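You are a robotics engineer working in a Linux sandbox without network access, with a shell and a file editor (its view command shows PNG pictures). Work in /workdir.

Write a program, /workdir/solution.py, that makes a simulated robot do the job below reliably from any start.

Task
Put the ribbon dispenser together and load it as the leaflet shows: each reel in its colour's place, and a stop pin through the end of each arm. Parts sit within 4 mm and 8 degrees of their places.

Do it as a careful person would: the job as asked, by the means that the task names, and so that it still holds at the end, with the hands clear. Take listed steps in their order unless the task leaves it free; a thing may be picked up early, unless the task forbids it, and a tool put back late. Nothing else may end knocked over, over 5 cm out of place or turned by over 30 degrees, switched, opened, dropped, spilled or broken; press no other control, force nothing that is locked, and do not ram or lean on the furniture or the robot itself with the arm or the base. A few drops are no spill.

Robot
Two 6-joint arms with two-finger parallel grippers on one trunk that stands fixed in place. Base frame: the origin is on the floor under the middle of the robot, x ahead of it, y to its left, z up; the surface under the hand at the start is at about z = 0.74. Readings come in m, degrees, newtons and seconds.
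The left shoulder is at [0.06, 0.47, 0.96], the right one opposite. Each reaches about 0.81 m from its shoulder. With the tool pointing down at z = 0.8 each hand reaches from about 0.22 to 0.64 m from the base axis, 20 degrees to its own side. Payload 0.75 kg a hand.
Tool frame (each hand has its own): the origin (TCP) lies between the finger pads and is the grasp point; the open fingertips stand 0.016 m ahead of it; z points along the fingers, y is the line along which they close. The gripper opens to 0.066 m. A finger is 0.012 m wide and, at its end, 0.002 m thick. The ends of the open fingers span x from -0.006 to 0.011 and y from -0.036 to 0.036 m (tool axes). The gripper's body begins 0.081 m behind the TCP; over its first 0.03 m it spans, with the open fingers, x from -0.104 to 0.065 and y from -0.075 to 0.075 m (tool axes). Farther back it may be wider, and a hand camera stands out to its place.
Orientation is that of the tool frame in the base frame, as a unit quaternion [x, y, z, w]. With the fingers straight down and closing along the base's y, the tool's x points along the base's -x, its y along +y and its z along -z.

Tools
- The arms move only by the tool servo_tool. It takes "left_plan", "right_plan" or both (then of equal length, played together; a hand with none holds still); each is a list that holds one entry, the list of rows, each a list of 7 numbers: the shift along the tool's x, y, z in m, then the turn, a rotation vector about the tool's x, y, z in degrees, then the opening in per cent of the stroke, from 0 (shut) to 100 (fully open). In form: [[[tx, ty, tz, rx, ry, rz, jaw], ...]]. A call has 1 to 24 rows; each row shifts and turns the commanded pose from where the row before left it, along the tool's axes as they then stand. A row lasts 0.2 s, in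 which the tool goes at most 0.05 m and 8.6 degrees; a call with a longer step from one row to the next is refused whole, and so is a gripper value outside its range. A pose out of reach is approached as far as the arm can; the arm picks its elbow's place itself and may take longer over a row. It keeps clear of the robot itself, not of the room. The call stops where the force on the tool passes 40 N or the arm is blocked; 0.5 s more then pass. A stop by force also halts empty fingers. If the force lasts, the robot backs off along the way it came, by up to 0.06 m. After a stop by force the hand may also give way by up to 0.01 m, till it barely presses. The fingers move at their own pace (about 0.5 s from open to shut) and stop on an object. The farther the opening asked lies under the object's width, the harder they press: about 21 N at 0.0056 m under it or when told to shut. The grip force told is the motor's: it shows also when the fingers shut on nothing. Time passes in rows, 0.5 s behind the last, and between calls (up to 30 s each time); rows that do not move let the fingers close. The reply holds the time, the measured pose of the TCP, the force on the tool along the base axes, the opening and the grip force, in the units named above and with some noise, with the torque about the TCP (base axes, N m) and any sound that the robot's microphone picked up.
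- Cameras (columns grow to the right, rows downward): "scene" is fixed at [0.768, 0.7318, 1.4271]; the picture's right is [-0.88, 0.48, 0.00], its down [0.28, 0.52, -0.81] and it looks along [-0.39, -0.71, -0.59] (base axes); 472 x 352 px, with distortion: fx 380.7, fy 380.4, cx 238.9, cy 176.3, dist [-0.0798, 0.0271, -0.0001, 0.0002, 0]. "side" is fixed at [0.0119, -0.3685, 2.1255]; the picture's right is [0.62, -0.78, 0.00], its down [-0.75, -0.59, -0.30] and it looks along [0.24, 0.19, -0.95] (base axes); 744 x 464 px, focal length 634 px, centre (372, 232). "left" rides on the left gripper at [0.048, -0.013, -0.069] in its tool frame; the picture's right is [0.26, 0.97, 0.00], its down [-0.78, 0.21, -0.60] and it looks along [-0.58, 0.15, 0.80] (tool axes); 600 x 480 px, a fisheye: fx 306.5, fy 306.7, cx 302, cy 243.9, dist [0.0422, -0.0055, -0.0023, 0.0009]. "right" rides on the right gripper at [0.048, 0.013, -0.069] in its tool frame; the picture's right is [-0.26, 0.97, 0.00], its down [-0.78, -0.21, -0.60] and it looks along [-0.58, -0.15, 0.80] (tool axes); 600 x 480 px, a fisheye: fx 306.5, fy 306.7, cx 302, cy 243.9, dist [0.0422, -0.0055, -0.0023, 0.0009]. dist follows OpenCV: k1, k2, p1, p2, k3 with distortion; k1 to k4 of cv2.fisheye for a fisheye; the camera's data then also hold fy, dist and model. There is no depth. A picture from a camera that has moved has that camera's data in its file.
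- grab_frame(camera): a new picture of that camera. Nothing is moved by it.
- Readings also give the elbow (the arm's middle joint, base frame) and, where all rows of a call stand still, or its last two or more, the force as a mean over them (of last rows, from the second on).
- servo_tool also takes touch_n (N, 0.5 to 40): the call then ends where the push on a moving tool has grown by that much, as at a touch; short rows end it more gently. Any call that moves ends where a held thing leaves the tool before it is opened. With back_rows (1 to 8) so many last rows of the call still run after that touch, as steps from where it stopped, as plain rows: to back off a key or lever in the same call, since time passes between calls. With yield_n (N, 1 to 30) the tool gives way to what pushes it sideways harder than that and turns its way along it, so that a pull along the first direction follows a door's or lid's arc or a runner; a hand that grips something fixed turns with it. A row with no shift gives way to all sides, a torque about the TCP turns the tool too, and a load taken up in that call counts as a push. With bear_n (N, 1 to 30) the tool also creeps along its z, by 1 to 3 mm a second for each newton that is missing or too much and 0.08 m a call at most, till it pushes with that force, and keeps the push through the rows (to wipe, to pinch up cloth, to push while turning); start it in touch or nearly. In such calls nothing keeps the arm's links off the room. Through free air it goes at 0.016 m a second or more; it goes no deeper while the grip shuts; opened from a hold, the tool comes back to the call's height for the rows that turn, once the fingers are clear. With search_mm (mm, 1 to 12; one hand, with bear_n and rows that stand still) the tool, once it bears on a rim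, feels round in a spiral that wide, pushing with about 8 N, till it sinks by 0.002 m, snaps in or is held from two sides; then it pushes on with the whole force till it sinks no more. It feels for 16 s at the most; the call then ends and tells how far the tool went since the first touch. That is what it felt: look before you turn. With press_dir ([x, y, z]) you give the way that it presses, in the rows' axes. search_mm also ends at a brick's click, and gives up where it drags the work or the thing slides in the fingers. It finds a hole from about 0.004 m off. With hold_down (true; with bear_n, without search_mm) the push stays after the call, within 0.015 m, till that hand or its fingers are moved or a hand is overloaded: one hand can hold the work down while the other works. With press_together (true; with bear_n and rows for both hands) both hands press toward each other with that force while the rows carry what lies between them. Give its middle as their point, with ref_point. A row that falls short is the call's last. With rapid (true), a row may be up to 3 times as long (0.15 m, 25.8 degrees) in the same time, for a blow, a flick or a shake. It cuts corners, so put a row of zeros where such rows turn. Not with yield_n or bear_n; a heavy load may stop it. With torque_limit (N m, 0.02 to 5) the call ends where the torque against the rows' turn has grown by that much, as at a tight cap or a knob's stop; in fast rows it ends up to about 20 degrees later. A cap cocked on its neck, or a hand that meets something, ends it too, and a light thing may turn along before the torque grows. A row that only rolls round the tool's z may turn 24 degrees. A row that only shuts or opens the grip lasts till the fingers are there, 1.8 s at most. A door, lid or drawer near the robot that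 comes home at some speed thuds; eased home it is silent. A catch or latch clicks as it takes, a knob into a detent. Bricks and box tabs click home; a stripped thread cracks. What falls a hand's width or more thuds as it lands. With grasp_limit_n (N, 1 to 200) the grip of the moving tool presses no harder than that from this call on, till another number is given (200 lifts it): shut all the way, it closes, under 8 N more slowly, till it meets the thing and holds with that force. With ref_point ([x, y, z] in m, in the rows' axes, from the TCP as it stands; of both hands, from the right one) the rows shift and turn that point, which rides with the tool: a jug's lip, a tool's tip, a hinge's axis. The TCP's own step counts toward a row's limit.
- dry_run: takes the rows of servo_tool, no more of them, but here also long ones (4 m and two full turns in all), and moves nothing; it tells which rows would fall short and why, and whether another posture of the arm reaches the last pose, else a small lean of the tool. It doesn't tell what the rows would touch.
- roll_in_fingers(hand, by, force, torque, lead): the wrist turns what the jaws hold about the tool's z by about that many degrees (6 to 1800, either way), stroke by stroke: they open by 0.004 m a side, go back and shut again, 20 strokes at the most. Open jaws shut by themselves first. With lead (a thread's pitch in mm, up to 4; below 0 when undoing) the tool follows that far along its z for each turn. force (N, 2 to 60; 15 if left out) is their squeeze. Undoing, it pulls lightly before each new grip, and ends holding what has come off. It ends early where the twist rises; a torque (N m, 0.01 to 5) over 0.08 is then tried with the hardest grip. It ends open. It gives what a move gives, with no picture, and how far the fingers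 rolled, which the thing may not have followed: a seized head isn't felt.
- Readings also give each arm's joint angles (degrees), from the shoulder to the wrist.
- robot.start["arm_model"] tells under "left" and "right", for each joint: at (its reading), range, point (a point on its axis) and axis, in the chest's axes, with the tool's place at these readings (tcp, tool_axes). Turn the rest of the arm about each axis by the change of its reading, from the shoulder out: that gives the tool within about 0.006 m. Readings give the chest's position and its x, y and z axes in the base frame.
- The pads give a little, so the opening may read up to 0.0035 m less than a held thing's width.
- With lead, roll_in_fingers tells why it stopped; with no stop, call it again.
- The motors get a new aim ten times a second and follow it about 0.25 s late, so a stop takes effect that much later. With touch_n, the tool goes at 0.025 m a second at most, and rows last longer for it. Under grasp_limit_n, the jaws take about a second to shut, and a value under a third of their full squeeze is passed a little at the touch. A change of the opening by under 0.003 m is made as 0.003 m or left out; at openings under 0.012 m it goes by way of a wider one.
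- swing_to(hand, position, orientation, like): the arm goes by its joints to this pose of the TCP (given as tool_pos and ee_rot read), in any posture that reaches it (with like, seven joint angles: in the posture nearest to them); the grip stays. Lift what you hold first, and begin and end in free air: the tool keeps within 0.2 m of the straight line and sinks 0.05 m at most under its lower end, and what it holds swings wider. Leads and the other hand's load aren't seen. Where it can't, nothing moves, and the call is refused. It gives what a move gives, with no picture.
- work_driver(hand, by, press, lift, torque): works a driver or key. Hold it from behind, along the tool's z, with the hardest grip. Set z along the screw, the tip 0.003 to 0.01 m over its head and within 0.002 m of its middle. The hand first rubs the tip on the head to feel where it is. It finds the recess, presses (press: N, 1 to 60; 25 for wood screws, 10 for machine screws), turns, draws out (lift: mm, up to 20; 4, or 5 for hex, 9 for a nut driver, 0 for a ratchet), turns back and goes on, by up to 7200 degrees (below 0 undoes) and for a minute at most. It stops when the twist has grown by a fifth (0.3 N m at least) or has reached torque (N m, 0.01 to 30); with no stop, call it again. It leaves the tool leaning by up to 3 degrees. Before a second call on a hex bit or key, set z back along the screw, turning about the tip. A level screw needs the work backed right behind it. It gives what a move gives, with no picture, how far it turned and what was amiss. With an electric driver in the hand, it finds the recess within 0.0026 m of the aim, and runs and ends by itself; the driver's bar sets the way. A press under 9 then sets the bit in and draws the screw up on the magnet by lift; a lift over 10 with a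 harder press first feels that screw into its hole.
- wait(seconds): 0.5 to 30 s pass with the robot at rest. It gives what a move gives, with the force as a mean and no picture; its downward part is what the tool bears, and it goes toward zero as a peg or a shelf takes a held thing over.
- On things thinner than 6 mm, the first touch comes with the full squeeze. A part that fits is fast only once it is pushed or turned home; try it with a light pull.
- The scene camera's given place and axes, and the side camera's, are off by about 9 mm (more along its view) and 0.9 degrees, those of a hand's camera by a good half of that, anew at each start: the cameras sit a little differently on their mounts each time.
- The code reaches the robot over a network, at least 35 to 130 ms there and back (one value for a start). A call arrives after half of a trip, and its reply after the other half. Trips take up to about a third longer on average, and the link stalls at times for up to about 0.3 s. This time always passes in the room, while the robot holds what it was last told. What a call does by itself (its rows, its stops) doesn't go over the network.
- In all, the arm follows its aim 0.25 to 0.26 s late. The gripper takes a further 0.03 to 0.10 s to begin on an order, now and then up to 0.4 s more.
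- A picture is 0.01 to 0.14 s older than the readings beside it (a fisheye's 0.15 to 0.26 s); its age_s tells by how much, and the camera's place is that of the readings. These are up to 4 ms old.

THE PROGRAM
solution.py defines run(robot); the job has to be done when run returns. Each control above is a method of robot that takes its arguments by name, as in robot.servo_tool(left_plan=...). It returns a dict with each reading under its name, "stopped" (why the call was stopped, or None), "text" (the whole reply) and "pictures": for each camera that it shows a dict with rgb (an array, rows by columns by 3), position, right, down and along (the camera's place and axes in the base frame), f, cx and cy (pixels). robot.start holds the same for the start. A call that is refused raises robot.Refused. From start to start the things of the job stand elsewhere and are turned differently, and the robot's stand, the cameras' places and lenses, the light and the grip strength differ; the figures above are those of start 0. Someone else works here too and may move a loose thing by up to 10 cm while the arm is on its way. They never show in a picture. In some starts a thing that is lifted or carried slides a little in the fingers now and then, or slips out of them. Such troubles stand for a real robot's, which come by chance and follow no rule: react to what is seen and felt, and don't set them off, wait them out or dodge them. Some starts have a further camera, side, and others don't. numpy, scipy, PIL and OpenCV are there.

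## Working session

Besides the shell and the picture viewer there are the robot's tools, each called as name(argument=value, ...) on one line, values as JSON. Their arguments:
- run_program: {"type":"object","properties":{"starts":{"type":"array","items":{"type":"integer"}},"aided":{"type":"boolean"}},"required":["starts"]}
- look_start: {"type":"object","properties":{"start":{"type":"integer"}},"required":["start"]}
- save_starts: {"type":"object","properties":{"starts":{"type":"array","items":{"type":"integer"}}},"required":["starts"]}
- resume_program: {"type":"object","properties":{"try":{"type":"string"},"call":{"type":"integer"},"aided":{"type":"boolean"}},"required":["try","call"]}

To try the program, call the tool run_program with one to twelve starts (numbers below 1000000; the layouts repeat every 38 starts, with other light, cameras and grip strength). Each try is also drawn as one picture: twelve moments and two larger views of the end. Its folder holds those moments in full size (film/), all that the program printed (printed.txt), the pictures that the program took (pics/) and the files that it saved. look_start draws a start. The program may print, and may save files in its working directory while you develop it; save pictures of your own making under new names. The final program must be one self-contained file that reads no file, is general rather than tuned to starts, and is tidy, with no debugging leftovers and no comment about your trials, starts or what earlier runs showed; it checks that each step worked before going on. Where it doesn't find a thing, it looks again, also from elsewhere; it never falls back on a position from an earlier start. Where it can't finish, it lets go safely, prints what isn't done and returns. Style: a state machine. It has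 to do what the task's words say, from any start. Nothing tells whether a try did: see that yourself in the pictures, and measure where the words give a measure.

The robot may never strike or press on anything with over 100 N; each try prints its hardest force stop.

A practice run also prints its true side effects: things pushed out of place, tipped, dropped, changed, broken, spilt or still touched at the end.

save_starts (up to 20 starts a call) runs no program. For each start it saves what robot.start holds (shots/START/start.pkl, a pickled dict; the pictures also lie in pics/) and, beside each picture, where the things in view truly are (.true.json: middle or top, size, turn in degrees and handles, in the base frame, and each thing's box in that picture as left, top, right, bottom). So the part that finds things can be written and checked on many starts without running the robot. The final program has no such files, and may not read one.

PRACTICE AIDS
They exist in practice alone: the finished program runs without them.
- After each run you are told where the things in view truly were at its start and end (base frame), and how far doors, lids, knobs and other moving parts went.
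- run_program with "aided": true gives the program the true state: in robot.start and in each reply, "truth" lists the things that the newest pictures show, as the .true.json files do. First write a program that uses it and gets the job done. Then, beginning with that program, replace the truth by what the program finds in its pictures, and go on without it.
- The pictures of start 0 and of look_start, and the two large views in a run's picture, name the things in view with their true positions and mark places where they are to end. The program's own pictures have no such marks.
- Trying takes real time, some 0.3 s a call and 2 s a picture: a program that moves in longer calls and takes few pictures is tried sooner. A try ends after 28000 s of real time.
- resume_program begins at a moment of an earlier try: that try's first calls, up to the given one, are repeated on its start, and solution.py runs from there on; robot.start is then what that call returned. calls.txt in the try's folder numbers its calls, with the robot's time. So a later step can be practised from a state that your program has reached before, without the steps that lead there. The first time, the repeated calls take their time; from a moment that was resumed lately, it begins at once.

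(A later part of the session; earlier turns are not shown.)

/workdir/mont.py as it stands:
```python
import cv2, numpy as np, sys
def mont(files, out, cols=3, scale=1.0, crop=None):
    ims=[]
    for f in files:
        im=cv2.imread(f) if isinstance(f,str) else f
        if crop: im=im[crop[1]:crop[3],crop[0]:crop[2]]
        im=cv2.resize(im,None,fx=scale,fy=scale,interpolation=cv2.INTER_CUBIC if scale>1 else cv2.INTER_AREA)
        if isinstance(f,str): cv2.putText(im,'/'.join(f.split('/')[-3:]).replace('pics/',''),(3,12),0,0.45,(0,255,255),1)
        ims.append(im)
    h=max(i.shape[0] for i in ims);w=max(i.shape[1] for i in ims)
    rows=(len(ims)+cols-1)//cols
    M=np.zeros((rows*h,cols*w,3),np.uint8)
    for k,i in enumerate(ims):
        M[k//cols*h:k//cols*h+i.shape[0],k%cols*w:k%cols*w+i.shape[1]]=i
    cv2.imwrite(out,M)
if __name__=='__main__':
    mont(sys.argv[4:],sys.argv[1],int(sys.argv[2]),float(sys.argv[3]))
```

```bash
cd /workdir && cat src/f_motion.py src/z_dev.py build.py exp.py lg.sh sh.py
```

```text
# ---------------------------------------------------------------- keeping clear

class Trouble(Exception):
    """A step can't be done or didn't work."""


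class Room:
    """What one arm, with what it holds, has to keep clear of as things stand now."""

    def __init__(self, world, hand, width=None, ignore=(), load=None):
        self.world, self.hand = world, hand
        held = [part for part in world.parts if part.parent is world.tool[hand]]
        loads = [(part.shape, part.pose) for part in held if part not in ignore] if load is None else [load]
        self.balls = np.vstack([hand_balls(world.chain[hand].width if width is None else width)]
                               + [carry(T, shape.balls) for shape, T in loads])
        solids = [np.array([[0, 0, 1, -TABLE]])] + list(world.fences)
        for part in world.parts:
            if part not in held and part not in ignore and not part.lost:
                T = world.pose(part)
                solids += [np.c_[planes[:, :3] @ T[:3, :3].T, planes[:, 3] - planes[:, :3] @ T[:3, :3].T @ T[:3, 3]]
                           for planes in part.shape.solids]
        self.planes = np.vstack(solids).astype(np.float32)
        self.starts = np.cumsum([0] + [len(planes) for planes in solids[:-1]])
        far = world.chain[OTHER[hand]]
        self.far = self.body(far.hand, far.joints, hand_balls(far.width))

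    def body(self, hand, joints, balls):
        return np.vstack([carry(self.world.tool_at(hand, joints), balls), arm_balls(hand, joints)])

    def gap(self, joints, apart=0.025):
        """The least distance from things at these joint angles; from the other arm, what is over apart."""
        balls = self.body(self.hand, joints, self.balls)
        heights = np.c_[balls[:, :3], np.ones(len(balls))].astype(np.float32) @ self.planes.T
        things = (np.maximum.reduceat(heights, self.starts, axis=1).min(1) - balls[:, 3]).min()
        arm = (cdist(balls[:, :3], self.far[:, :3]) - balls[:, 3:] - self.far[:, 3]).min()
        return min(things, arm - apart)

    def free(self, a, b, margin):
        """Whether the straight way of the joints is clear; near its ends it may be as tight as they are."""
        length = np.abs(b - a) @ LEVERS
        ends = self.gap(a) - 0.002, self.gap(b) - 0.002
        for s in np.linspace(0, 1, int(length / 0.02) + 2)[1:-1]:
            wanted = min(margin, ends[0] + 0.1 * s * length, ends[1] + 0.1 * (1 - s) * length)
            if self.gap(a + s * (b - a)) < wanted:
                return False
        return True

    def route(self, start, goal, margin=0.025):
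        """Joint angles to pass on the way to a goal, the goal included."""
        if self.free(start, goal, margin):
            return [goal]
        world, hand, random = self.world, self.hand, self.world.random
        ends = [world.tool_at(hand, q) for q in (start, goal)]
        for attempt in range(200):
            rise = min(0.03 + 0.02 * attempt, random.uniform(0.06, 0.25))
            scatter = min(0.004 * attempt, 0.08)
            vias = [world.joints_for(hand, shift(rise * (Z - 0.3 * T[:3, 2]) + scatter * random.standard_normal(3)) @ T
                                     @ turn(3 * scatter * random.standard_normal(3))) for T in ends]
            vias = [q for q in vias if q is not None and self.gap(q) > margin]
            for way in [[q] for q in vias] + [vias] * (len(vias) == 2):
                if all(self.free(a, b, margin) for a, b in zip([start] + way, way + [goal])):
                    return way + [goal]
        raise Trouble(f'no clear way for the {hand} arm')


# ---------------------------------------------------------------- driving the arms

LEVERS = np.array([0.6, 0.6, 0.45, 0.2, 0.22, 0.1])
PLAY = rad([0.36, 0.48, 0.46, 0.18, 0.18, 0.22])
STIFFNESS = np.array([43, 265, 227, 78, 37, 10.4])
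SCATTER = rad([0.1, 0.11, 0.12, 0.1, 0.09, 0.12])


def sag(q):
    """How far the command of each joint lies from where its own weight lets it rest."""
    wrist_radius = UPPER_ARM[0] * np.cos(q[1]) + UPPER_ARM[2] * np.sin(q[1]) + FOREARM * np.sin(q[1] + q[2])
    return rad([0.0, -2.3 * wrist_radius, -0.45, 0.0, -0.1, 0.0])


class Arm:
    """One arm. Its joints stick: each trails its command by its play, to either side of a slowly changing lag."""

    def __init__(self, rig, hand):
        self.rig, self.world, self.hand = rig, rig.world, hand
        self.tool, self.chain = self.world.tool[hand], self.world.chain[hand]
        self.command, self.lag = self.chain.joints.copy(), np.zeros(6)
        self.opening, self.command_known, self.strain = STROKE, False, np.zeros(6)

    @property
    def pose(self):
        return self.world.pose(self.tool)

    @property
    def force(self):
        reply = self.rig.reply
        return np.array(reply.get(self.hand + '_mean force', reply[self.hand + '_contact_force']))

    @property
    def width(self):
        return self.chain.width

    def at_rest(self):
        """The command at which the joints stay where they are without straining."""
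        return self.chain.joints + sag(self.chain.joints) + self.lag

    def reach(self, T):
        joints = self.world.joints_for(self.hand, T, 0.0)
        if joints is None:
            raise Trouble(f'out of reach for the {self.hand} arm')
        return joints

    def send(self, commands, **options):
        """Commands joint angles, as rows of tool steps. Gives whether all rows ran."""
        path = [self.command]
        for goal in commands:
            start = path[-1]
            step = twist_of(inverse(forward(self.hand, start)) @ forward(self.hand, goal))
            n = max(norm(step[:3]) / 0.03, norm(step[3:]) / rad(6), np.abs(goal - start).sum() / rad(12), 1)
            path += list(np.linspace(start, goal, int(np.ceil(n)) + 1)[1:])
        poses = [forward(self.hand, q) for q in path]
        steps = [twist_of(inverse(a) @ b) for a, b in zip(poses, poses[1:])]
        rows = [[*s[:3].tolist(), *deg(s[3:]).tolist(), float(100 * self.opening / STROKE)] for s in steps]
        for first in range(0, len(rows), 24):
            reply = self.rig.call('servo_tool', **{self.hand + '_plan': [rows[first:first + 24]]}, **options)
            self.command = path[min(first + 24, len(rows))]
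            if reply['stopped'] or 'short' in reply['text']:
                self.command, self.command_known = self.at_rest(), False
                return False
        if 'bear_n' in options or 'yield_n' in options:
            self.command, self.command_known = self.at_rest(), False
        return True

    def follow(self, path, free=True, **options):
        """Leads the joints through some angles, making up for their play. In free air the lag is learnt."""
        start = last = self.chain.joints.copy()
        lead, way, commands = self.command - self.strain - start, np.zeros(6), []
        self.strain = np.zeros(6)
        for joints in path:
            moving = np.abs(joints - last) > rad(0.02)
            way = np.where(moving, np.sign(joints - last), way)
            lead = np.where(moving, sag(joints) + self.lag + way * PLAY, lead)
            commands.append(joints + lead)
            last = np.where(moving, joints, last)
        done = self.send(commands, **options)
        if done and free and self.command_known:
            self.lag += 0.5 * (way != 0) * (self.command - self.at_rest() - way * PLAY)
        return done

    def glide(self, T, step=0.01, **options):
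        """Moves the tool along a straight line."""
        return self.follow([self.reach(P) for P in line(self.pose, T, step)], **options)

    def bear(self, goal, force, point, **options):
        """Leads the tool to a pose in touch with something, on which a point of it then exerts a force."""
        poses = line(self.pose, goal, 0.002, rad(1))
        poses += poses[-1:] * (5 - len(poses))
        last, way, commands = self.chain.joints, np.zeros(6), []
        for k, T in enumerate(poses):
            joints, push = self.reach(T), force @ T[:3, :3]
            strain = np.r_[push, np.cross(point, push)] @ jacobian(self.hand, joints) / STIFFNESS
            way = np.clip(way + (joints - last) / rad(0.1), -1, 1)
            share = min(1.0, (k + 1) / (0.6 * len(poses)))
            commands.append(joints + sag(joints) + self.lag + way * PLAY + share * strain + (1 - share) * self.strain)
            last = joints
        self.strain = strain
        return self.send(commands, **options)

    def anchor(self):
        """Makes the command known again by giving it as a pose in the base frame."""
        T, s, q = forward(self.hand, self.command), SIDE[self.hand], deg(self.command).tolist()
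        try:
            reply = self.rig.call('swing_to', hand=self.hand, position=T[:3, 3].tolist(),
                                  orientation=Rotation.from_matrix(T[:3, :3]).as_quat().tolist(),
                                  like=[-s * q[0], q[1], 0.0, q[2], -s * q[3], q[4], -s * q[5]])
            self.command_known = not reply['stopped']
        except self.rig.robot.Refused:
            self.command_known = False

    def travel(self, T, ignore=()):
        """Takes the tool through free air to a pose, round whatever stands in the way."""
        goal = self.reach(T)
        for _ in range(3):
            room = Room(self.world, self.hand, ignore=ignore)
            if not self.command_known and room.gap(self.chain.joints) > 0.015:
                self.anchor()
            way = room.route(self.chain.joints, goal)
            before = ([self.chain.joints] + way)[-2]
            rest = np.abs(goal - before) @ LEVERS
            ease = [goal + (before - goal) * left / rest for left in (0.03, 0.015, 0.005) if left < rest]
            if self.follow(way[:-1] + ease + [goal]):
                if not self.command_known and room.gap(self.chain.joints) > 0.015:
                    self.anchor()
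                return
        raise Trouble(f'the {self.hand} arm was stopped on its way')

    def miss(self, T, point):
        """The twist that takes a frame fixed in the tool to where it is when the tool is at T."""
        return twist_of(inverse(self.pose @ point) @ T @ point)

    def trim(self, T, point, tolerance, free=True):
        """One small step toward T, by those joints whose own scatter does the least harm to the point."""
        J = adjoint(inverse(point)) @ jacobian(self.hand, self.chain.joints) / tolerance[:, None]
        wanted, best = self.miss(T, point) / tolerance, (np.inf, None)
        for used in itertools.product((False, True), repeat=6):
            part = J * used
            step = np.linalg.solve(part.T @ part + np.eye(6) / rad(8) ** 2, part.T @ wanted)
            cost = norm(part @ step - wanted) ** 2 + norm(part * SCATTER) ** 2
            best = min(best, (cost, step), key=lambda pair: pair[0])
        return self.follow([self.chain.joints + best[1] * k for k in (0.6, 1.0)], free)

    def settle(self, T, mm=1.0, degrees=1.5, point=np.eye(4), tries=6):
        """Trims until a frame fixed in the tool is within the tolerances, given along and about its own axes."""
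        tolerance = np.sqrt(np.diag(spread(np.array(mm), np.array(degrees))))
        for _ in range(tries):
            if np.abs(self.miss(T, point) / tolerance).max() < 1:
                return True
            self.trim(T, point, tolerance)
        return np.abs(self.miss(T, point) / tolerance).max() < 1

    def grip(self, opening, force=200):
        self.opening = float(np.clip(opening, 0, STROKE))
        self.send([self.command], grasp_limit_n=force)


class Rig:
    """The robot's controls, with every reply passed on to the estimate."""

    def __init__(self, robot, world):
        self.robot, self.world = robot, world
        self.take(robot.start)
        self.arms = {hand: Arm(self, hand) for hand in SIDE}

    def take(self, reply):
        self.reply = reply
        for hand in SIDE:
            self.world.track(hand, read_joints(reply, hand), reply[hand + '_gripper_width'])

    def call(self, tool, **arguments):
        self.take(getattr(self.robot, tool)(**arguments))
        return self.reply

    def view(self, hand):
        """A picture from a hand's camera, taken when the arms are at rest."""
        self.call('wait', seconds=0.5)
        picture = self.robot.grab_frame(camera=hand)['pictures'][hand]
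        chain = self.world.chain[hand]
        view = View(picture, hand, chain.joints, chain.width)
        self.world.begin(view)
        return view
import pickle,os,time,sys,glob,traceback
np.set_printoptions(suppress=True,linewidth=200,precision=2)
def sd(C): s=np.sqrt(np.abs(np.diag(C))); return np.r_[s[:3]*1000,deg(s[3:])].round(2)
def tw(t): return np.r_[t[:3]*1000,deg(t[3:])].round(2)
def tp(T): return tw(twist_of(T))
LOG=open('log.txt','w')
def log(*a): print(*a,file=LOG,flush=True)
class Counted:
    def __init__(s,r): s.r=r; s.n=0; s.start=r.start; s.Refused=r.Refused
    def __getattr__(s,k):
        f=getattr(s.r,k)
        def g(**a):
            out=f(**a); s.n+=1
            if k not in('wait','grab_frame'):
                h='left' if 'left_plan' in a or a.get('hand')=='left' else 'right'
                opt={x:y for x,y in a.items() if not x.endswith('plan') and k!='swing_to' and x!='press_dir'}
                log(f"   [{s.n}] {out['time']} {k[:5]} {h[0]} n={len(a.get(h+'_plan',[[]])[0])} {opt or ''} p={out[h+'_tool_pos']} F={out[h+'_contact_force']} w={out[h+'_gripper_width']}",
                    {x:y for x,y in out.items() if y is not None and x not in s.start and x not in('pictures','text') and 'mean force' not in x and 'allow' not in x} or '',out['stopped'] or '')
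                s.text=out['text']
            return out
        return g
FITS=[]; VIEW=[None,0]
_fit=World.fit
def _fit2(self,view,part,*a,**k):
    f=_fit(self,view,part,*a,**k); f.view=view; f.name=part.name; FITS.append(f); return f
World.fit=_fit2
def flush():
    v=VIEW[0]
    if v is not None:
        im=cv2.resize(v.rgb[...,::-1],None,fx=2,fy=2,interpolation=cv2.INTER_CUBIC); txt=[]
        for f in FITS:
            if f.view is not v or not hasattr(f,'outline'): continue
            txt.append(f'{f.name}:{f.support:.2f}/{f.evidence:.0f}/{f.surprise:.0f}')
            for p,m,c in zip(f.outline.pixels(f.pose)[0],f.met,f.outline.clear):
                cv2.circle(im,tuple(((p+0.5)*2-0.5).round().astype(int)),1,(0,255,0) if m and c else (0,0,255) if c else (255,128,0),-1)
        cv2.imwrite(f'o{VIEW[1]:04d}.jpg',im[::-1,::-1],[cv2.IMWRITE_JPEG_QUALITY,85]); log(f'  view {VIEW[1]} {v.hand[0]}',*[t for t in txt if not t.startswith('None')])
    FITS.clear(); VIEW[0]=None
_view=Rig.view
def _view2(self,hand,*a,**k):
    flush(); v=_view(self,hand,*a,**k); VIEW[:]=[v,self.robot.n]; return v
Rig.view=_view2
_call=Rig.call
def _call2(self,*a,**k): flush(); return _call(self,*a,**k)
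Rig.call=_call2
class Pk(pickle.Pickler):
    def persistent_id(s,o):
        if isinstance(o,Counted): return 'robot'
        if isinstance(o,Shape):
            for k,v in globals().items():
                if v is o: return k
        if isinstance(o,type) and globals().get(o.__name__) is o: return o.__name__
def save(job):
    job.rig.call('wait',seconds=0.5); r=job.rig.reply
    job.rig.reply={k:v for k,v in r.items() if k!='pictures'}
    n=job.rig.robot.n
    with open(f"ck_{r['time']}_{r['left_tool_pos'][0]}_{r['right_tool_pos'][0]}_{n}.pkl",'wb') as f: Pk(f).dump(job)
    log(f"STATE {job.state} {getattr(job,'step','')} at call {n}, t={r['time']}, cpu={time.process_time():.0f}")
def load(robot):
    robot=Counted(robot); r=robot.start
    if r['time']<0.3: return Job(robot)
    key=np.array([r['time'],r['left_tool_pos'][0],r['right_tool_pos'][0]]); log('resume at',key.tolist())
    f=min(sorted(glob.glob("/workdir/runs/*/ck_*.pkl")),key=lambda f:np.abs(np.array(f.split('ck_')[1].split('_')[:3],float)-key)@[1,3000,3000]); log(f)
    u=pickle.Unpickler(open(f,'rb')); u.persistent_load=lambda k: robot if k=='robot' else globals()[k]
    robot.n=int(f[:-4].split('_')[-1]); return u.load()
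def report(job):
    W=job.world
    log('PARTS',*[f"{p.name} {tp(W.pose(p))[:3].round(0)};" for p in W.parts]); log('offsets',[deg(W.chain[h].offsets) for h in SIDE])
def drive(job,until=()):
    try:
        while job.state and job.state not in until:
            save(job); job.state=getattr(job,job.state)()
        save(job)
    except Exception:
        flush(); log(traceback.format_exc()); print(traceback.format_exc()[-700:])
    flush(); report(job)
_trim=Arm.trim
def _trim2(self,T,point,*a,**k):
    m=self.miss(T,point); r=_trim(self,T,point,*a,**k); log('    trim',tw(m),'->',tw(self.miss(T,point))); return r
Arm.trim=_trim2
import sys,glob
src=''.join(open(f).read() for f in sorted(glob.glob('/workdir/src/[a-y]_*.py')))
open('/workdir/core.py','w').write(src)
if len(sys.argv)>1:
    if sys.argv[1]=='final': open('/workdir/solution.py','w').write(src)
    else: open('/workdir/solution.py','w').write(src+'\n\n'+open('/workdir/src/z_dev.py').read()+'\n\n'+open(sys.argv[1]).read())
def run(robot):
    job=load(robot); job.step=5
    drive(job,['fit_pin'])
    self=job; W=job.world; arm=job.arms['right']; pin=job.part('second pin'); y,z,hole,end=RODS['upper']
    mouth=standing(hole,y,z+ROD_RADIUS,np.pi); tip=shift(-PIN_SHAFT*Z)
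    def at(mm): return job.where('upright')@mouth@shift(np.array(mm)*MM)@inverse(pin.pose@tip)
    def see(h='right'): job.look(h,'second pin','upright'); log('==',tp(inverse(mouth)@W.pose(pin,job.part('upright'))@tip),sd(W.doubt(pin,job.part('upright'))))
    arm.travel(at([-10,0,25])); see(); arm.glide(at([0,0,5])); see()
    job.watch('left',apply(job.where('upright')@mouth,[[0,0,0.002],[0,0,0.01]]),unit([-1,0,0.6]),0.13); see('left'); job.state='x'; save(job); flush()
d=$(ls -d /workdir/runs/$1* | tail -1)
grep -v '^   \[' $d/log.txt | grep -v '^PARTS\|^resume\|^/workdir\|^offsets' | cut -c1-${2:-170}
import sys,glob,cv2
from mont import mont
d=sorted(glob.glob('/workdir/runs/%s*'%sys.argv[1]))[-1]
a=sys.argv[2:]; crop=None; sc=0.5; cols=3
while a and '=' in a[0]:
    k,v=a.pop(0).split('=')
    if k=='crop': crop=[int(x) for x in v.split(',')]
    if k=='sc': sc=float(v)
    if k=='cols': cols=int(v)
ims=[]
for n in a:
    im=cv2.imread(f'{d}/o{int(n):04d}.jpg')
    if crop: im=im[crop[1]:crop[3],crop[0]:crop[2]].copy()
    cv2.putText(im,n,(5,30),0,1,(0,255,255),2); ims.append(im)
mont(ims,'/workdir/v/a.png',min(cols,len(ims)),sc)
```

```bash
cd /workdir && cat src/g_job.py
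```

```text
# ---------------------------------------------------------------- the job

# The leaflet's steps after the upright: the part, its rod, the side as seen from the front, and how many
# reels lie between it and the plate.
STEPS = [('cream', 'upper', -1, 0), ('teal', 'upper', 1, 0), ('pink', 'upper', -1, 1), ('brown', 'upper', 1, 1),
         ('first pin', 'upper', -1, 2), ('second pin', 'upper', 1, 2),
         ('yellow', 'lower', -1, 0), ('green', 'lower', 1, 0), ('orange', 'lower', -1, 1), ('blue', 'lower', 1, 1),
         ('red', 'lower', -1, 2), ('purple', 'lower', 1, 2), ('third pin', 'lower', -1, 3), ('fourth pin', 'lower', 1, 3)]
HAND_FOR = {-1: 'left', 1: 'right'}
DOWN = frame(0 * Z, -Z, Y)
# Where the left hand looks from (x, y, z, tilt, yaw); the right hand's poses mirror these.
LOOKOUTS = [(0.30, 0.30, 1.03, -10, 0), (0.45, 0.32, 1.02, -15, 15), (0.50, 0.22, 1.02, -5, -50),
            (0.38, 0.08, 1.02, -10, -10)]
PARK = (0.25, 0.42, 1.05, 0, -20)


def lookout(hand, x, y, z, tilt, yaw):
    return standing(x, SIDE[hand] * y, z, SIDE[hand] * rad(yaw)) @ turn(-Y * rad(tilt)) @ DOWN


def leaning(position, lean, toward, roll=0.0):
    """A tool pose that points down, leaning toward a heading; without roll, its camera is underneath."""
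    return standing(*position, toward) @ turn(-Y * lean) @ DOWN @ turn(Z * roll)


# The tool's pose on a reel: across it, tilted so that the camera looks down its bore.
REEL_HOLD = leaning([0, 0, 0.001], rad(30), 0, np.pi) @ shift([-0.004, 0, -0.010])

PIN_HOLD = leaning([0, 0, 0.012], rad(25), 0) @ shift([-0.004, 0, -0.011])


def backed(T, distance):
    return T @ shift(-distance * Z)


def raised(T, distance):
    return shift(distance * Z) @ T


def slide(start, end):
    """The poses of a flat thing that is first shifted and then turned."""
    middle = standing(*end[:3, 3], yaw_of(start))
    return line(start, middle, 0.012) + line(middle, end, 0.012, rad(5))


def choose(options, merit, complaint):
    """The option of the highest merit; options that can't be done have a merit of minus infinity."""
    merits = [merit(*option) for option in options]
    if max(merits, default=-np.inf) == -np.inf:
        raise Trouble(complaint)
    return options[int(np.argmax(merits))]


class Job:
    """The state machine. Each state is a method that gives the name of the next."""

    def __init__(self, robot):
        self.world = World()
        self.rig, self.scene = Rig(robot, self.world), Scene(self.world)
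        self.arms, self.state, self.site, self.step = self.rig.arms, 'survey', None, 0

    # ------------------------------------------------------------ looking

    def part(self, name):
        if not self.scene.known(name):
            raise Trouble(f'the {name} has not been found')
        return self.scene.named[name]

    def where(self, name):
        return self.world.pose(self.part(name))

    def look(self, hand, *names):
        """Takes a picture and follows what it shows. Gives whether the named parts were all seen."""
        view = self.rig.view(hand)
        self.scene.outcome = {}
        parts = [self.part(name) for name in names]
        seen = [self.scene.refit(view, part) for part in parts]
        self.scene.follow(view, but=parts)
        return all(seen)

    def stir(self):
        """Takes in that the foot may have been shoved."""
        self.world.loosen(self.part('foot'), sliding(2, 1))

    def park(self, hand):
        arm, T = self.arms[hand], lookout(hand, *PARK)
        if norm((arm.pose - T)[:3, 3]) > 0.03:
            arm.travel(T)

    def watch(self, hand, points, side, distance=0.15):
        """Brings a hand's camera to where it sees some points well, if it can from about the given side."""
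        arm, mount = self.arms[hand], self.world.camera[hand].pose
        arm.opening, room, target = STROKE, Room(self.world, hand, STROKE), np.mean(points, axis=0)
        sight = inverse(frame(mount[:3, 3], [-0.2, 0.1 * SIDE[hand], 1], Y))
        options = []
        for swing, rise, roll, further in itertools.product(rad(np.arange(-60, 61, 15)), rad([0, 12, 25, 40]),
                                                            rad([0, 45, -45, 180]), (0, 0.04, 0.09)):
            camera = leaning(target, angle_between(side, Z) - rise, bearing(-side) + swing, roll)
            options.append((-abs(swing) / 2 - rise - abs(roll) / 20 - 6 * further,
                            backed(camera, distance + further) @ sight))
        for _, T in sorted(options, key=lambda option: -option[0] - self.ease(hand, option[1])):
            joints = self.world.joints_for(hand, T, rad(5))
            if joints is not None and room.gap(joints) > 0.025:
                screens = self.world.screens(hand, camera=T @ mount)
                if not screens.hide(apply(inverse(T @ mount), points)).any():
                    return arm.travel(T)
        raise Trouble(f'the {hand} camera has no place to look from')

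    def ease(self, hand, *poses):
        """How far the arm stays from its limits in some poses, up to a comfortable margin."""
        joints = [self.world.joints_for(hand, T, rad(5)) for T in poses]
        if any(q is None for q in joints) or np.abs(np.diff(joints, axis=0)).max(initial=0) > rad(200):
            return -np.inf
        return min(rad(25), *map(leeway, joints))

    def survey(self):
        self.park('right')
        for hand in SIDE:
            views = []
            for place, opening in zip(LOOKOUTS, (0.066, 0.066, 0.066, 0.03)):
                self.arms[hand].opening = opening
                self.arms[hand].travel(lookout(hand, *place))
                views.append(self.rig.view(hand))
                self.world.observe_fingers(views[-1])
                self.scene.scan(views[-1])
            if hand == 'left':
                self.scene.find_upright(views)
            self.park(hand)
        back = apply(self.where('right board'), [0.19, 0, 0])
        self.world.fences = [solid(box([back[0], -0.6, TABLE], [0.95, 0.05, 1.07]))]
        self.site = self.choose_site()
        return 'place_foot'

    # ------------------------------------------------------------ the foot

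    def choose_site(self):
        """A place for the foot, between the boards and near the robot, where both hands reach its arms."""
        left, right = (self.where(hand + ' board') for hand in SIDE)
        x = (apply(left, [-0.15, -0.12, 0])[0] + apply(right, [-0.15, 0.12, 0])[0]) / 2 + 0.075
        low, high = (apply(T, [x - T[0, 3], s * 0.12, 0])[1] + s * 0.143 for T, s in ((right, 1), (left, -1)))
        return standing(x, np.clip(0.25 * (0.35 - x), low, high), FOOT_TOP, -np.pi / 2)

    def place_foot(self):
        """Slides and turns the foot on the table, with the fingertips in its slot, till the slot points at the robot."""
        foot, start = self.part('foot'), self.where('foot')
        goal = FOOT.nearest(self.site, start)
        far = norm((goal - start)[:2, 3]) > 0.015
        if not far and abs(wrap(yaw_of(goal) - yaw_of(start))) < rad(8):
            return 'take_upright'
        options = []
        for hand in SIDE:
            for lean, roll in itertools.product(rad([-10, 0, 10]), (0, np.pi)):
                hold = leaning([0, 0, -0.011], lean, 0, roll) @ shift([-0.0035, 0, -0.016])
                options.append((1 - abs(lean), hand, 0.040, hold, goal))
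            away = bearing(start[:3, 3] - SHOULDER[hand]) - yaw_of(start)
            for lean, roll in itertools.product(rad([15, 22, 30, 38]), rad([0, 90, -90]) if far else ()):
                hold = leaning([0, 0, -0.008], lean, away, roll) @ shift([-0.004, 0, -0.016])
                options.append((-lean / 2, hand, 0.0, hold, standing(*goal[:3, 3], yaw_of(start))))

        def merit(bonus, hand, _, hold, end):
            return bonus + self.ease(hand, *(raised(T @ hold, 0.03) for T in [start] + slide(start, end)))

        _, hand, opening, hold, end = choose(options, merit, 'the foot is out of reach')
        arm = self.arms[hand]
        self.park(OTHER[hand])
        arm.opening = 0.04
        arm.travel(raised(start @ hold, 0.04))
        if not self.look(hand, 'foot'):
            raise Trouble('the foot is not where it was')
        arm.opening, start = opening, self.where('foot')
        arm.glide(raised(start @ hold, 0.018))
        arm.settle(raised(start @ hold, 0.018), mm=[1.5, 1.5, 3], degrees=3)
        arm.glide(start @ hold, step=0.004, free=False)
        if arm.miss(start @ hold, np.eye(4))[2] > 0.006:
            raise Trouble('the fingers missed the slot')
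        beyond = end @ turn(Z * np.clip(wrap(yaw_of(end) - yaw_of(start)), -rad(4), rad(4)))
        arm.follow([arm.reach(T @ hold) for T in slide(start, beyond)], free=False)
        reached = arm.pose @ inverse(hold)
        self.world.put(foot, None, standing(*reached[:2, 3], FOOT_TOP, yaw_of(reached)),
                       standing_doubt(FOOT, 5, 3 if opening else 8))
        arm.glide(raised(arm.pose, 0.04), free=False)
        arm.opening = STROKE
        arm.travel(raised(arm.pose, 0.05))
        if not self.look(hand, 'foot'):
            raise Trouble('the foot is not where it was put')
        return 'place_foot'

    # ------------------------------------------------------------ the upright

    def seat(self):
        """Where the upright belongs: in the foot's slot, with its front toward the robot."""
        return FOOT.nearest(self.where('foot'), self.site)

    def take_upright(self):
        arm, upright = self.arms['left'], self.part('upright')
        start, seat, options = self.where('upright'), self.seat(), []
        for lean, across, roll in itertools.product(rad(np.arange(-20, 36, 5)), rad(np.arange(-25, 26, 5)), (0, np.pi)):
            pivot = shift([PLATE_HALF * np.sign(across), 0, -TENON_DEPTH])
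            options.append((-0.1 * abs(lean - rad(15)) - 3 * abs(across) - 0.02 * roll,
                            pivot @ turn(Y * across) @ inverse(pivot),
                            leaning([0, 0.004, 0.070], lean, np.pi / 2, roll) @ shift(-0.004 * X)))

        def merit(bonus, tip, hold):
            grasp = start @ tip @ hold
            return bonus + min(self.ease('left', backed(grasp, 0.07), grasp, raised(grasp, 0.03)),
                               self.ease('left', raised(seat @ hold, 0.04), seat @ hold))

        _, tip, hold = choose(options, merit, 'the upright is out of reach')
        self.park('right')
        arm.opening = STROKE
        arm.travel(backed(start @ tip @ hold, 0.07))
        if not self.look('left', 'upright'):
            raise Trouble('the upright is not where it was')
        arm.glide(self.where('upright') @ tip @ hold)
        self.look('left', 'upright')
        arm.settle(self.where('upright') @ tip @ hold, mm=[3, 1, 3], degrees=2)
        arm.grip(0)
        self.world.put(upright, arm.tool, inverse(tip) @ inverse(hold), spread(np.array([1, 2, 2]), np.array([1, 1, 1])))
        arm.glide(raised(arm.pose, 0.03), free=False)
        if not self.look('left', 'upright'):
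            raise Trouble('the upright is not in the hand')
        return 'seat_upright'

    def seat_upright(self):
        """Dips a corner of the tenon into the slot, slides it against two walls, straightens it and pushes it home."""
        arm, upright = self.arms['left'], self.part('upright')
        mouth = shift([-PLATE_HALF, -0.03, 0])
        corner = shift(-TENON_DEPTH * Z) @ mouth

        def at(mm, sideways=0, forward=0):
            return (self.seat() @ mouth @ shift(np.array(mm) * MM) @ turn(rad([forward, -sideways, 0]))
                    @ inverse(upright.pose @ corner))

        def bear(T, force):
            arm.bear(T, self.seat()[:3, :3] @ force, (upright.pose @ corner)[:3, 3])
            self.stir()

        def depth():
            if not self.look('right', 'foot', 'upright'):
                raise Trouble('the tenon and its slot do not show')
            log('==', tp(inverse(self.seat() @ mouth) @ self.world.pose(upright) @ corner), tp(self.seat())[[0, 1, 5]])
            return -(inverse(self.seat()) @ self.world.pose(upright) @ corner)[2, 3]

        arm.travel(at([4, 7, 15], 5, 5))
        self.watch('right', apply(self.seat(), box([0.0095, -0.03, 0.001], [0.0096, 0.03, 0.015])), unit([-0.7, -0.7, 0.5]))
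        for _ in range(4):
            depth()
            arm.glide(at([5, 7, 3], 5, 5), step=0.003)
            arm.settle(at([5, 7, 3], 5, 5), mm=[1.2, 2, 1.5], degrees=[1, 1, 0.7], point=upright.pose @ corner)
            bear(at([5, 7, -1.2], 5, 5), [0, 0, -3])
            bear(at([0, 7, -3], 5, 5), [-1.5, 0, -3])
            if depth() > 0.002:
                bear(at([0, 7, -4.6], 0, 5), [0, 0, -3])
                bear(at([0, 0, -5.5], 0, 5), [0, -1.5, -3])
                depth()
                bear(at([0, 0, -9]), [0, -1, -4])
                bear(at([0, 0, -20]), [0, 0, -6])
                if depth() > 0.01:
                    bear(at([0, 0, -20]), [0, 0, -20])
                    bear(at([0, 0, -20]), [0, 0, 0])
                    if depth() > TENON_DEPTH - 0.0015:
                        break
            arm.glide(raised(arm.pose, max(depth(), 0) + 0.012), step=0.004, free=False)
        else:
            raise Trouble('the tenon does not go into its slot')
        arm.grip(0.04)
        foot = self.part('foot')
        self.world.put(upright, foot, inverse(self.where('foot')) @ self.seat(), spread(0.15, 0.2))
        arm.glide(backed(arm.pose, 0.06), free=False)
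        self.stir()
        if not self.look('right', 'upright', 'foot'):
            raise Trouble('the upright did not stay in its slot')
        self.park('right')
        return 'next_step'

    def next_step(self):
        if self.step == len(STEPS):
            return None
        return 'take_pin' if STEPS[self.step][0] in PINS else 'take_reel'

    # ------------------------------------------------------------ the reels

    def on_rod(self, out):
        """A frame on the present step's rod, in the upright's frame: some way out, z outward, y level."""
        _, rod, side, _ = STEPS[self.step]
        return frame([side * out, *RODS[rod][:2]], side * X, side * Y)

    def holder(self, part):
        return next((hand for hand in SIDE if part.parent is self.world.tool[hand]), None)

    def take(self, name, hands, hold, opening):
        """Picks a reel or a pin up, by the first of the hands that reaches it. Gives that hand."""
        part = self.part(name)
        rooms = {hand: Room(self.world, hand, opening, ignore=[part]) for hand in hands}

        def grasp(spin):
            return shift(self.where(name)[:3, 3]) @ turn(Z * spin) @ hold

        def merit(hand, spin):
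            T, arm = grasp(spin), self.arms[hand]
            ease = self.ease(hand, raised(T, 0.05), T)
            if ease == -np.inf or rooms[hand].gap(arm.reach(T)) < 0.002:
                return -np.inf
            gap = rooms[hand].gap(arm.reach(raised(T, 0.012)))
            return ease + 40 * min(gap, 0.015) - 2 * hands.index(hand) - 0.05 * abs(arm.reach(T)[5])

        hand, spin = choose(list(itertools.product(hands, rad(np.arange(0, 360, 10)))), merit, f'{name} is out of reach')
        arm = self.arms[hand]
        arm.opening = opening
        arm.travel(raised(grasp(spin), 0.05))
        if not self.look(hand, name):
            raise Trouble(f'{name} is not where it was')
        arm.glide(raised(grasp(spin), 0.022))
        arm.settle(raised(grasp(spin), 0.022), mm=2.5, degrees=3)
        arm.glide(grasp(spin), step=0.005)
        arm.settle(grasp(spin), mm=[1.2, 2, 1.2] if part.shape is REEL else 1.0, degrees=3, tries=5)
        self.close_on(hand, part, hold)
        arm.glide(raised(arm.pose, 0.04), step=0.005)
        if not self.look(hand, name):
            raise Trouble(f'{name} is not in the hand')
        log('in hand', tp(hold @ part.pose), sd(self.world.doubt(part, self.world.camera[hand])), arm.width)
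        return hand

    def close_on(self, hand, part, hold):
        arm = self.arms[hand]
        arm.grip(0)
        if not -0.005 < arm.width - 2 * (REEL_RADIUS if part.shape is REEL else PIN_RADIUS) < 0.002:
            raise Trouble(f'the fingers missed {part.name}')
        self.world.put(part, arm.tool, inverse(hold), spread(2, np.array([2, 2, 0.1])))

    def take_reel(self):
        name, _, side, _ = STEPS[self.step]
        hand = self.take(name, [HAND_FOR[side], HAND_FOR[-side]], REEL_HOLD, STROKE)
        return 'thread_reel' if hand == HAND_FOR[side] else 'hand_over'

    def hand_over(self):
        name, _, side, _ = STEPS[self.step]
        reel, hand = self.part(name), HAND_FOR[side]
        taker, giver = self.arms[hand], self.arms[OTHER[hand]]
        options = []
        for x, spin, quarter in itertools.product((0.04, 0.08, 0.12), rad(np.arange(-90, 91, 15)), (1, -1)):
            place = frame([self.site[0, 3] + x, 0, 0.97], -SIDE[hand] * Y, SIDE[hand] * X) @ turn(Z * spin)
            options.append((place, turn(np.pi * Y) @ turn(Z * quarter * np.pi / 2) @ REEL_HOLD))

        def merit(place, hold):
            given, taken = place @ inverse(reel.pose), place @ hold
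            return (min(self.ease(giver.hand, given), self.ease(hand, place @ shift(-0.05 * Z) @ hold, taken))
                    - 0.2 * (given[2, 2] + taken[2, 2]))

        place, hold = choose(options, merit, 'the hands can not meet')
        giver.travel(place @ inverse(reel.pose))
        taker.opening = STROKE
        taker.travel(self.where(name) @ shift(-0.05 * Z) @ hold)
        if not self.look(hand, name):
            raise Trouble(f'the {name} reel is not in the hand')
        taker.glide(self.where(name) @ shift(-0.022 * Z) @ hold)
        taker.settle(self.where(name) @ shift(-0.022 * Z) @ hold, mm=2, degrees=3)
        taker.glide(self.where(name) @ hold, step=0.005)
        taker.settle(self.where(name) @ hold, mm=1.5, degrees=3, tries=3)
        away = self.where(name)[:3, 2]
        self.close_on(hand, reel, REEL_HOLD)
        giver.grip(STROKE)
        giver.glide(shift(0.05 * away) @ giver.pose)
        self.park(giver.hand)
        if not self.look(hand, name):
            raise Trouble(f'the {name} reel is not in the hand')
        log('in hand', tp(REEL_HOLD @ reel.pose), sd(self.world.doubt(reel, self.world.camera[hand])))
        return 'thread_reel'

    def thread_reel(self):
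        name, rod, side, rank = STEPS[self.step]
        reel, upright, hand = self.part(name), self.part('upright'), HAND_FOR[side]
        arm, start, home = self.arms[hand], RODS[rod][3] + REEL_WIDTH / 2, PLATE_HALF + (rank + 0.5) * REEL_WIDTH

        def at(out, up=0.0):
            return raised(self.where('upright') @ self.on_rod(out) @ inverse(reel.pose), up)

        def out():
            if not self.look(hand, name, 'upright'):
                raise Trouble(f'the {name} reel and its rod do not show')
            log('==', tp(inverse(self.on_rod(start)) @ self.world.pose(reel, upright)), sd(self.world.doubt(reel, upright)), tp(self.where('upright'))[[0, 1, 5]])
            return side * self.world.pose(reel, upright)[0, 3]

        arm.travel(at(start + 0.015, 0.04))
        out()
        for _ in range(6):
            arm.glide(at(start + 0.012))
            out()
            arm.glide(at(start + 0.003), step=0.003)
            arm.settle(at(start + 0.003), mm=[0.6, 0.6, 2], degrees=[1.2, 1.2, 5], point=reel.pose)
            arm.glide(at(start - 0.008), step=0.002, free=False)
            self.stir()
            if out() < start - 0.004:
                break
        else:
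            raise Trouble(f'the {name} reel does not go onto its rod')
        arm.glide(at(max(home, RODS[rod][3] - 0.06)), step=0.005, free=False)
        self.stir()
        reached = out()
        arm.grip(STROKE)
        self.world.put(reel, upright, self.on_rod(reached), spread(np.array([0.4, 0.4, 1.5]), np.array([1, 1, 0.1])))
        arm.glide(shift(0.04 * self.where(name)[:3, 2] + 0.02 * Z) @ arm.pose)
        self.stir()
        log('home?', home, out())
        self.step += 1
        return 'next_step'

    # ------------------------------------------------------------ the pins

    def take_pin(self):
        self.take(STEPS[self.step][0], ['right'], PIN_HOLD, 0.03)
        return 'fit_pin'
```

```bash
cd /workdir && cat runs/020_start18/log.txt | cut -c1-330 | tail -40; python3 sh.py 020 cols=2 sc=0.6 242 248 252 255
```

```text
resume at [389.2, 0.3829, 0.4048]
/workdir/runs/019_start18/ck_389.2_0.3831_0.4048_238.pkl
STATE take_pin 5 at call 239, t=390.3, cpu=0
   [240] 394.4 servo r n=17  p=[0.5273, -0.2089, 0.8344] F=[-5.2, -2.1, 0.8] w=0.0306  
  view 242 r second pin:0.53/14/0 second pin:0.58/11/2 second pin:0.56/14/0 right board:1.00/5/1 foot:0.84/5/1 fourth pin:0.80/7/10
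   [243] 397.7 servo r n=4  p=[0.5262, -0.2118, 0.8057] F=[0.9, 0.9, 2.4] w=0.0306  
   [244] 399.4 servo r n=5  p=[0.5259, -0.2124, 0.7819] F=[0.8, 0.4, 2.4] w=0.0306  
   [245] 400.4 servo r n=1 {'grasp_limit_n': 200} p=[0.5259, -0.2127, 0.7813] F=[-0.7, -0.5, 3.5] w=0.0108  
   [246] 402.8 servo r n=9  p=[0.524, -0.2126, 0.8151] F=[-0.6, 0.0, -4.7] w=0.0108  
in hand [ 1.44 -0.13  2.39 -1.3   2.57 -0.  ] [1.05 0.22 1.04 0.69 1.35 0.16] 0.0108
  view 248 r second pin:0.85/10/4 second pin:0.85/10/3 second pin:0.86/10/3 right board:1.00/4/1 foot:1.00/5/3 fourth pin:0.68/16/1
STATE fit_pin 5 at call 249, t=405.6, cpu=2
PARTS blue [304. 246. 770.]; red [284. 330. 770.]; cream [393.  32. 855.]; pink [390.  57. 855.]; yellow [375. 425. 770.]; left board [415. 341. 758.]; foot [344.   4. 768.]; brown [399. -39. 855.]; purple [ 298. -192.  770.]; upright [345.   4. 768.]; orange [ 292. -364.  770.]; green [ 376. -367.  770.]; teal [397. -16. 855.];
offsets [array([ 0.7 ,  0.3 ,  0.34, -2.29,  1.17, -0.42]), array([-0.04,  0.29, -0.14,  0.54,  1.4 , -0.62])]
   [250] 408.9 servo r n=13  p=[0.4085, -0.07, 0.9234] F=[0.7, -0.2, 1.2] w=0.0108  
== [-9.02 -0.26 23.65  0.4   4.67 -0.15] [0.64 0.3  0.49 0.76 1.05 5.  ]
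  view 252 r second pin:0.80/10/1 second pin:0.80/10/1 second pin:0.94/10/2 upright:0.78/30/1 upright:0.78/30/0 upright:0.78/30/0 foot:0.64/8/0 brown:0.82/25/4
   [253] 412.2 servo r n=3  p=[0.4082, -0.0653, 0.905] F=[0.9, 0.8, 1.8] w=0.0108  
== [-0.81 -1.05  6.25  0.09  0.55  0.02] [0.48 0.23 0.35 0.58 0.75 5.  ]
  view 255 r second pin:0.94/10/0 upright:0.80/34/0 upright:0.80/34/0 upright:0.80/34/0 foot:0.74/8/1 brown:0.84/23/1
   [256] 419.7 servo l n=24  p=[0.3072, 0.0848, 0.9186] F=[-1.9, 5.8, -0.1] w=0.066  
   [257] 423.5 servo l n=17  p=[0.2888, -0.058, 0.9056] F=[-1.9, 0.8, 8.5] w=0.066 {'left hand out of reach, approached as far as the arm can': "row 16 (row 16: the arm would meet the robot's body; short by 0.004 m and 0.0 degrees)"} 
   [258] 424.4 swing l n=0  p=[0.2897, -0.0565, 0.9045] F=[0.4, 0.7, 2.8] w=0.066  
   [259] 425.6 servo l n=4  p=[0.2896, -0.0564, 0.9041] F=[-0.6, 0.1, 6.8] w=0.066 {'left hand out of reach, approached as far as the arm can': "row 3 (row 3: the arm would meet the robot's body; short by 0.003 m and 0.0 degrees)"} 
   [260] 426.4 swing l n=0  p=[0.2905, -0.055, 0.903] F=[-1.0, 1.0, 0.9] w=0.066  
   [261] 427.4 servo l n=4  p=[0.2904, -0.055, 0.9027] F=[-0.4, 1.1, 5.7] w=0.066 {'left hand out of reach, approached as far as the arm can': "row 2 (row 2: the arm would meet the robot's body; short by 0.003 m and 1.0 degrees)"} 
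```

View /workdir/v/a.png

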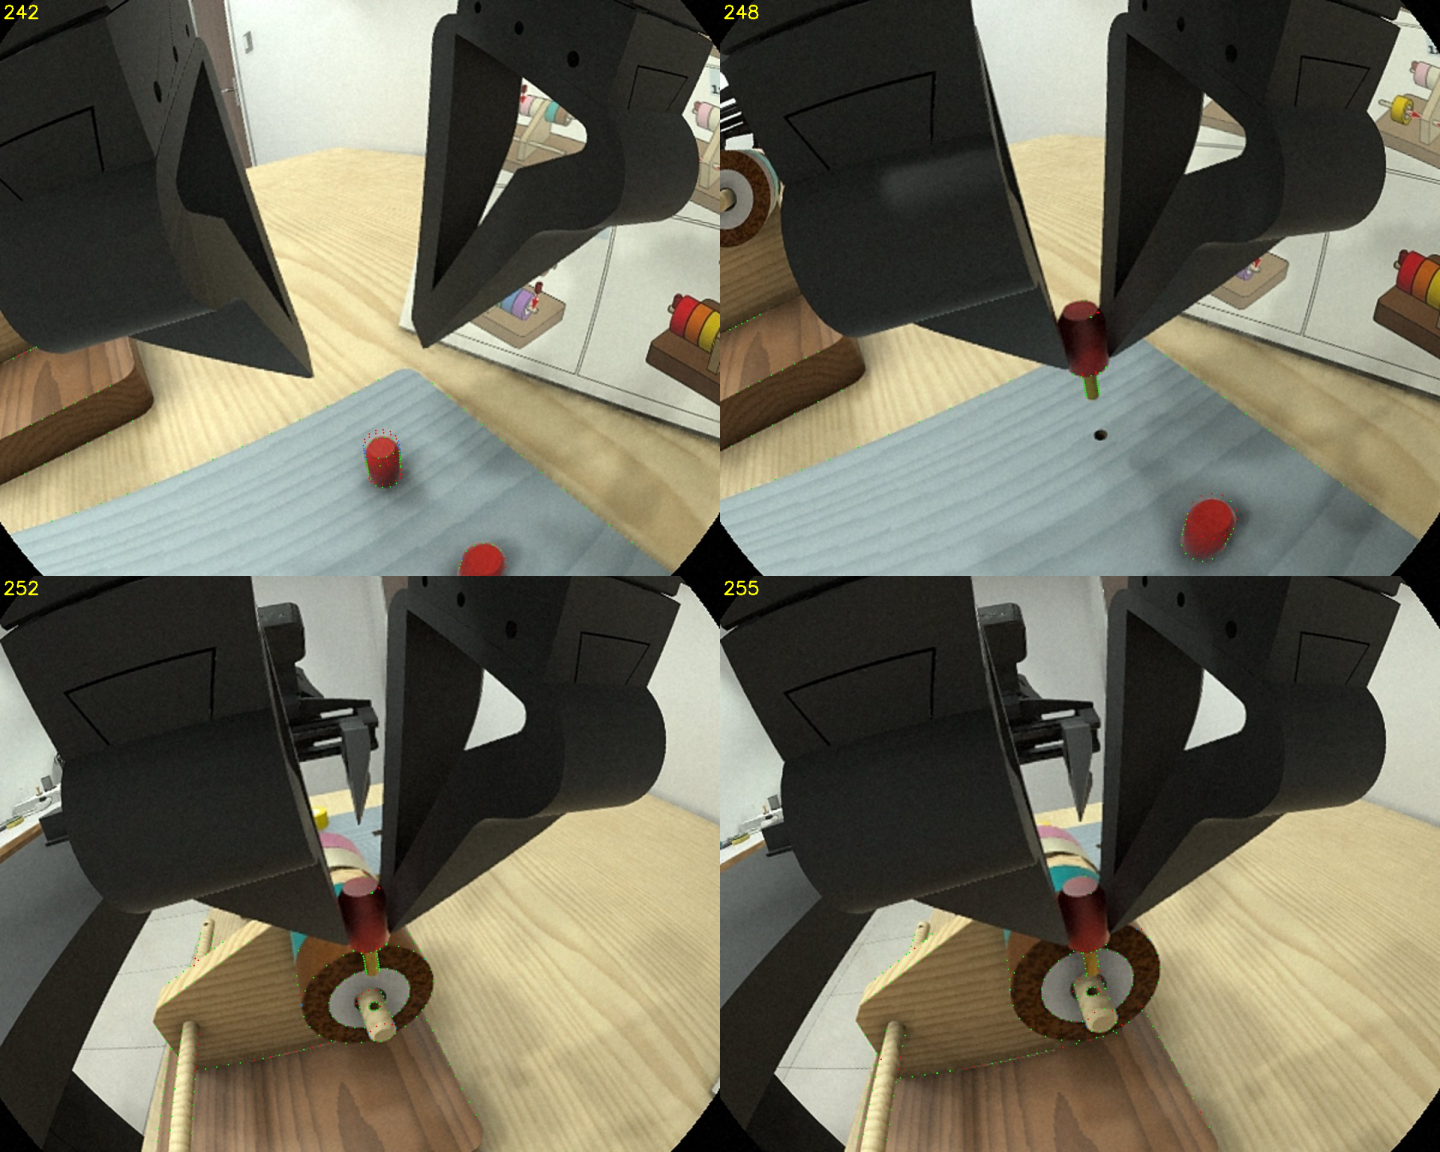

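```bash
cd /workdir && ls runs/020_start18/ runs/020_start18/pics | head -40; python3 - <<'E'
import cv2,glob
from mont import mont
d='/workdir/runs/020_start18'
ims=[]
for n,c in ((242,(636,770)),(248,(605,590)),(248,(815,880)),(255,(605,620))):
    im=cv2.imread(f'{d}/o{n:04d}.jpg'); x,y=c
    import numpy as np
    im=np.pad(im,((0,200),(0,0),(0,0)))
    ims.append(cv2.resize(im[y-140:y+140,x-80:x+80],None,fx=2.2,fy=2.2,interpolation=cv2.INTER_CUBIC))
mont(ims,'/workdir/v/a.png',4,1)
E
```

```text
runs/020_start18/:
calls.txt
ck_390.3_0.383_0.4048_239.pkl
ck_405.6_0.3829_0.5244_249.pkl
film
film.png
log.txt
o0242.jpg
o0248.jpg
o0252.jpg
o0255.jpg
pics
printed.txt
solution.py

runs/020_start18/pics:
286_right.json
286_right.png
292_right.json
292_right.png
296_right.json
296_right.png
299_right.json
299_right.png
```

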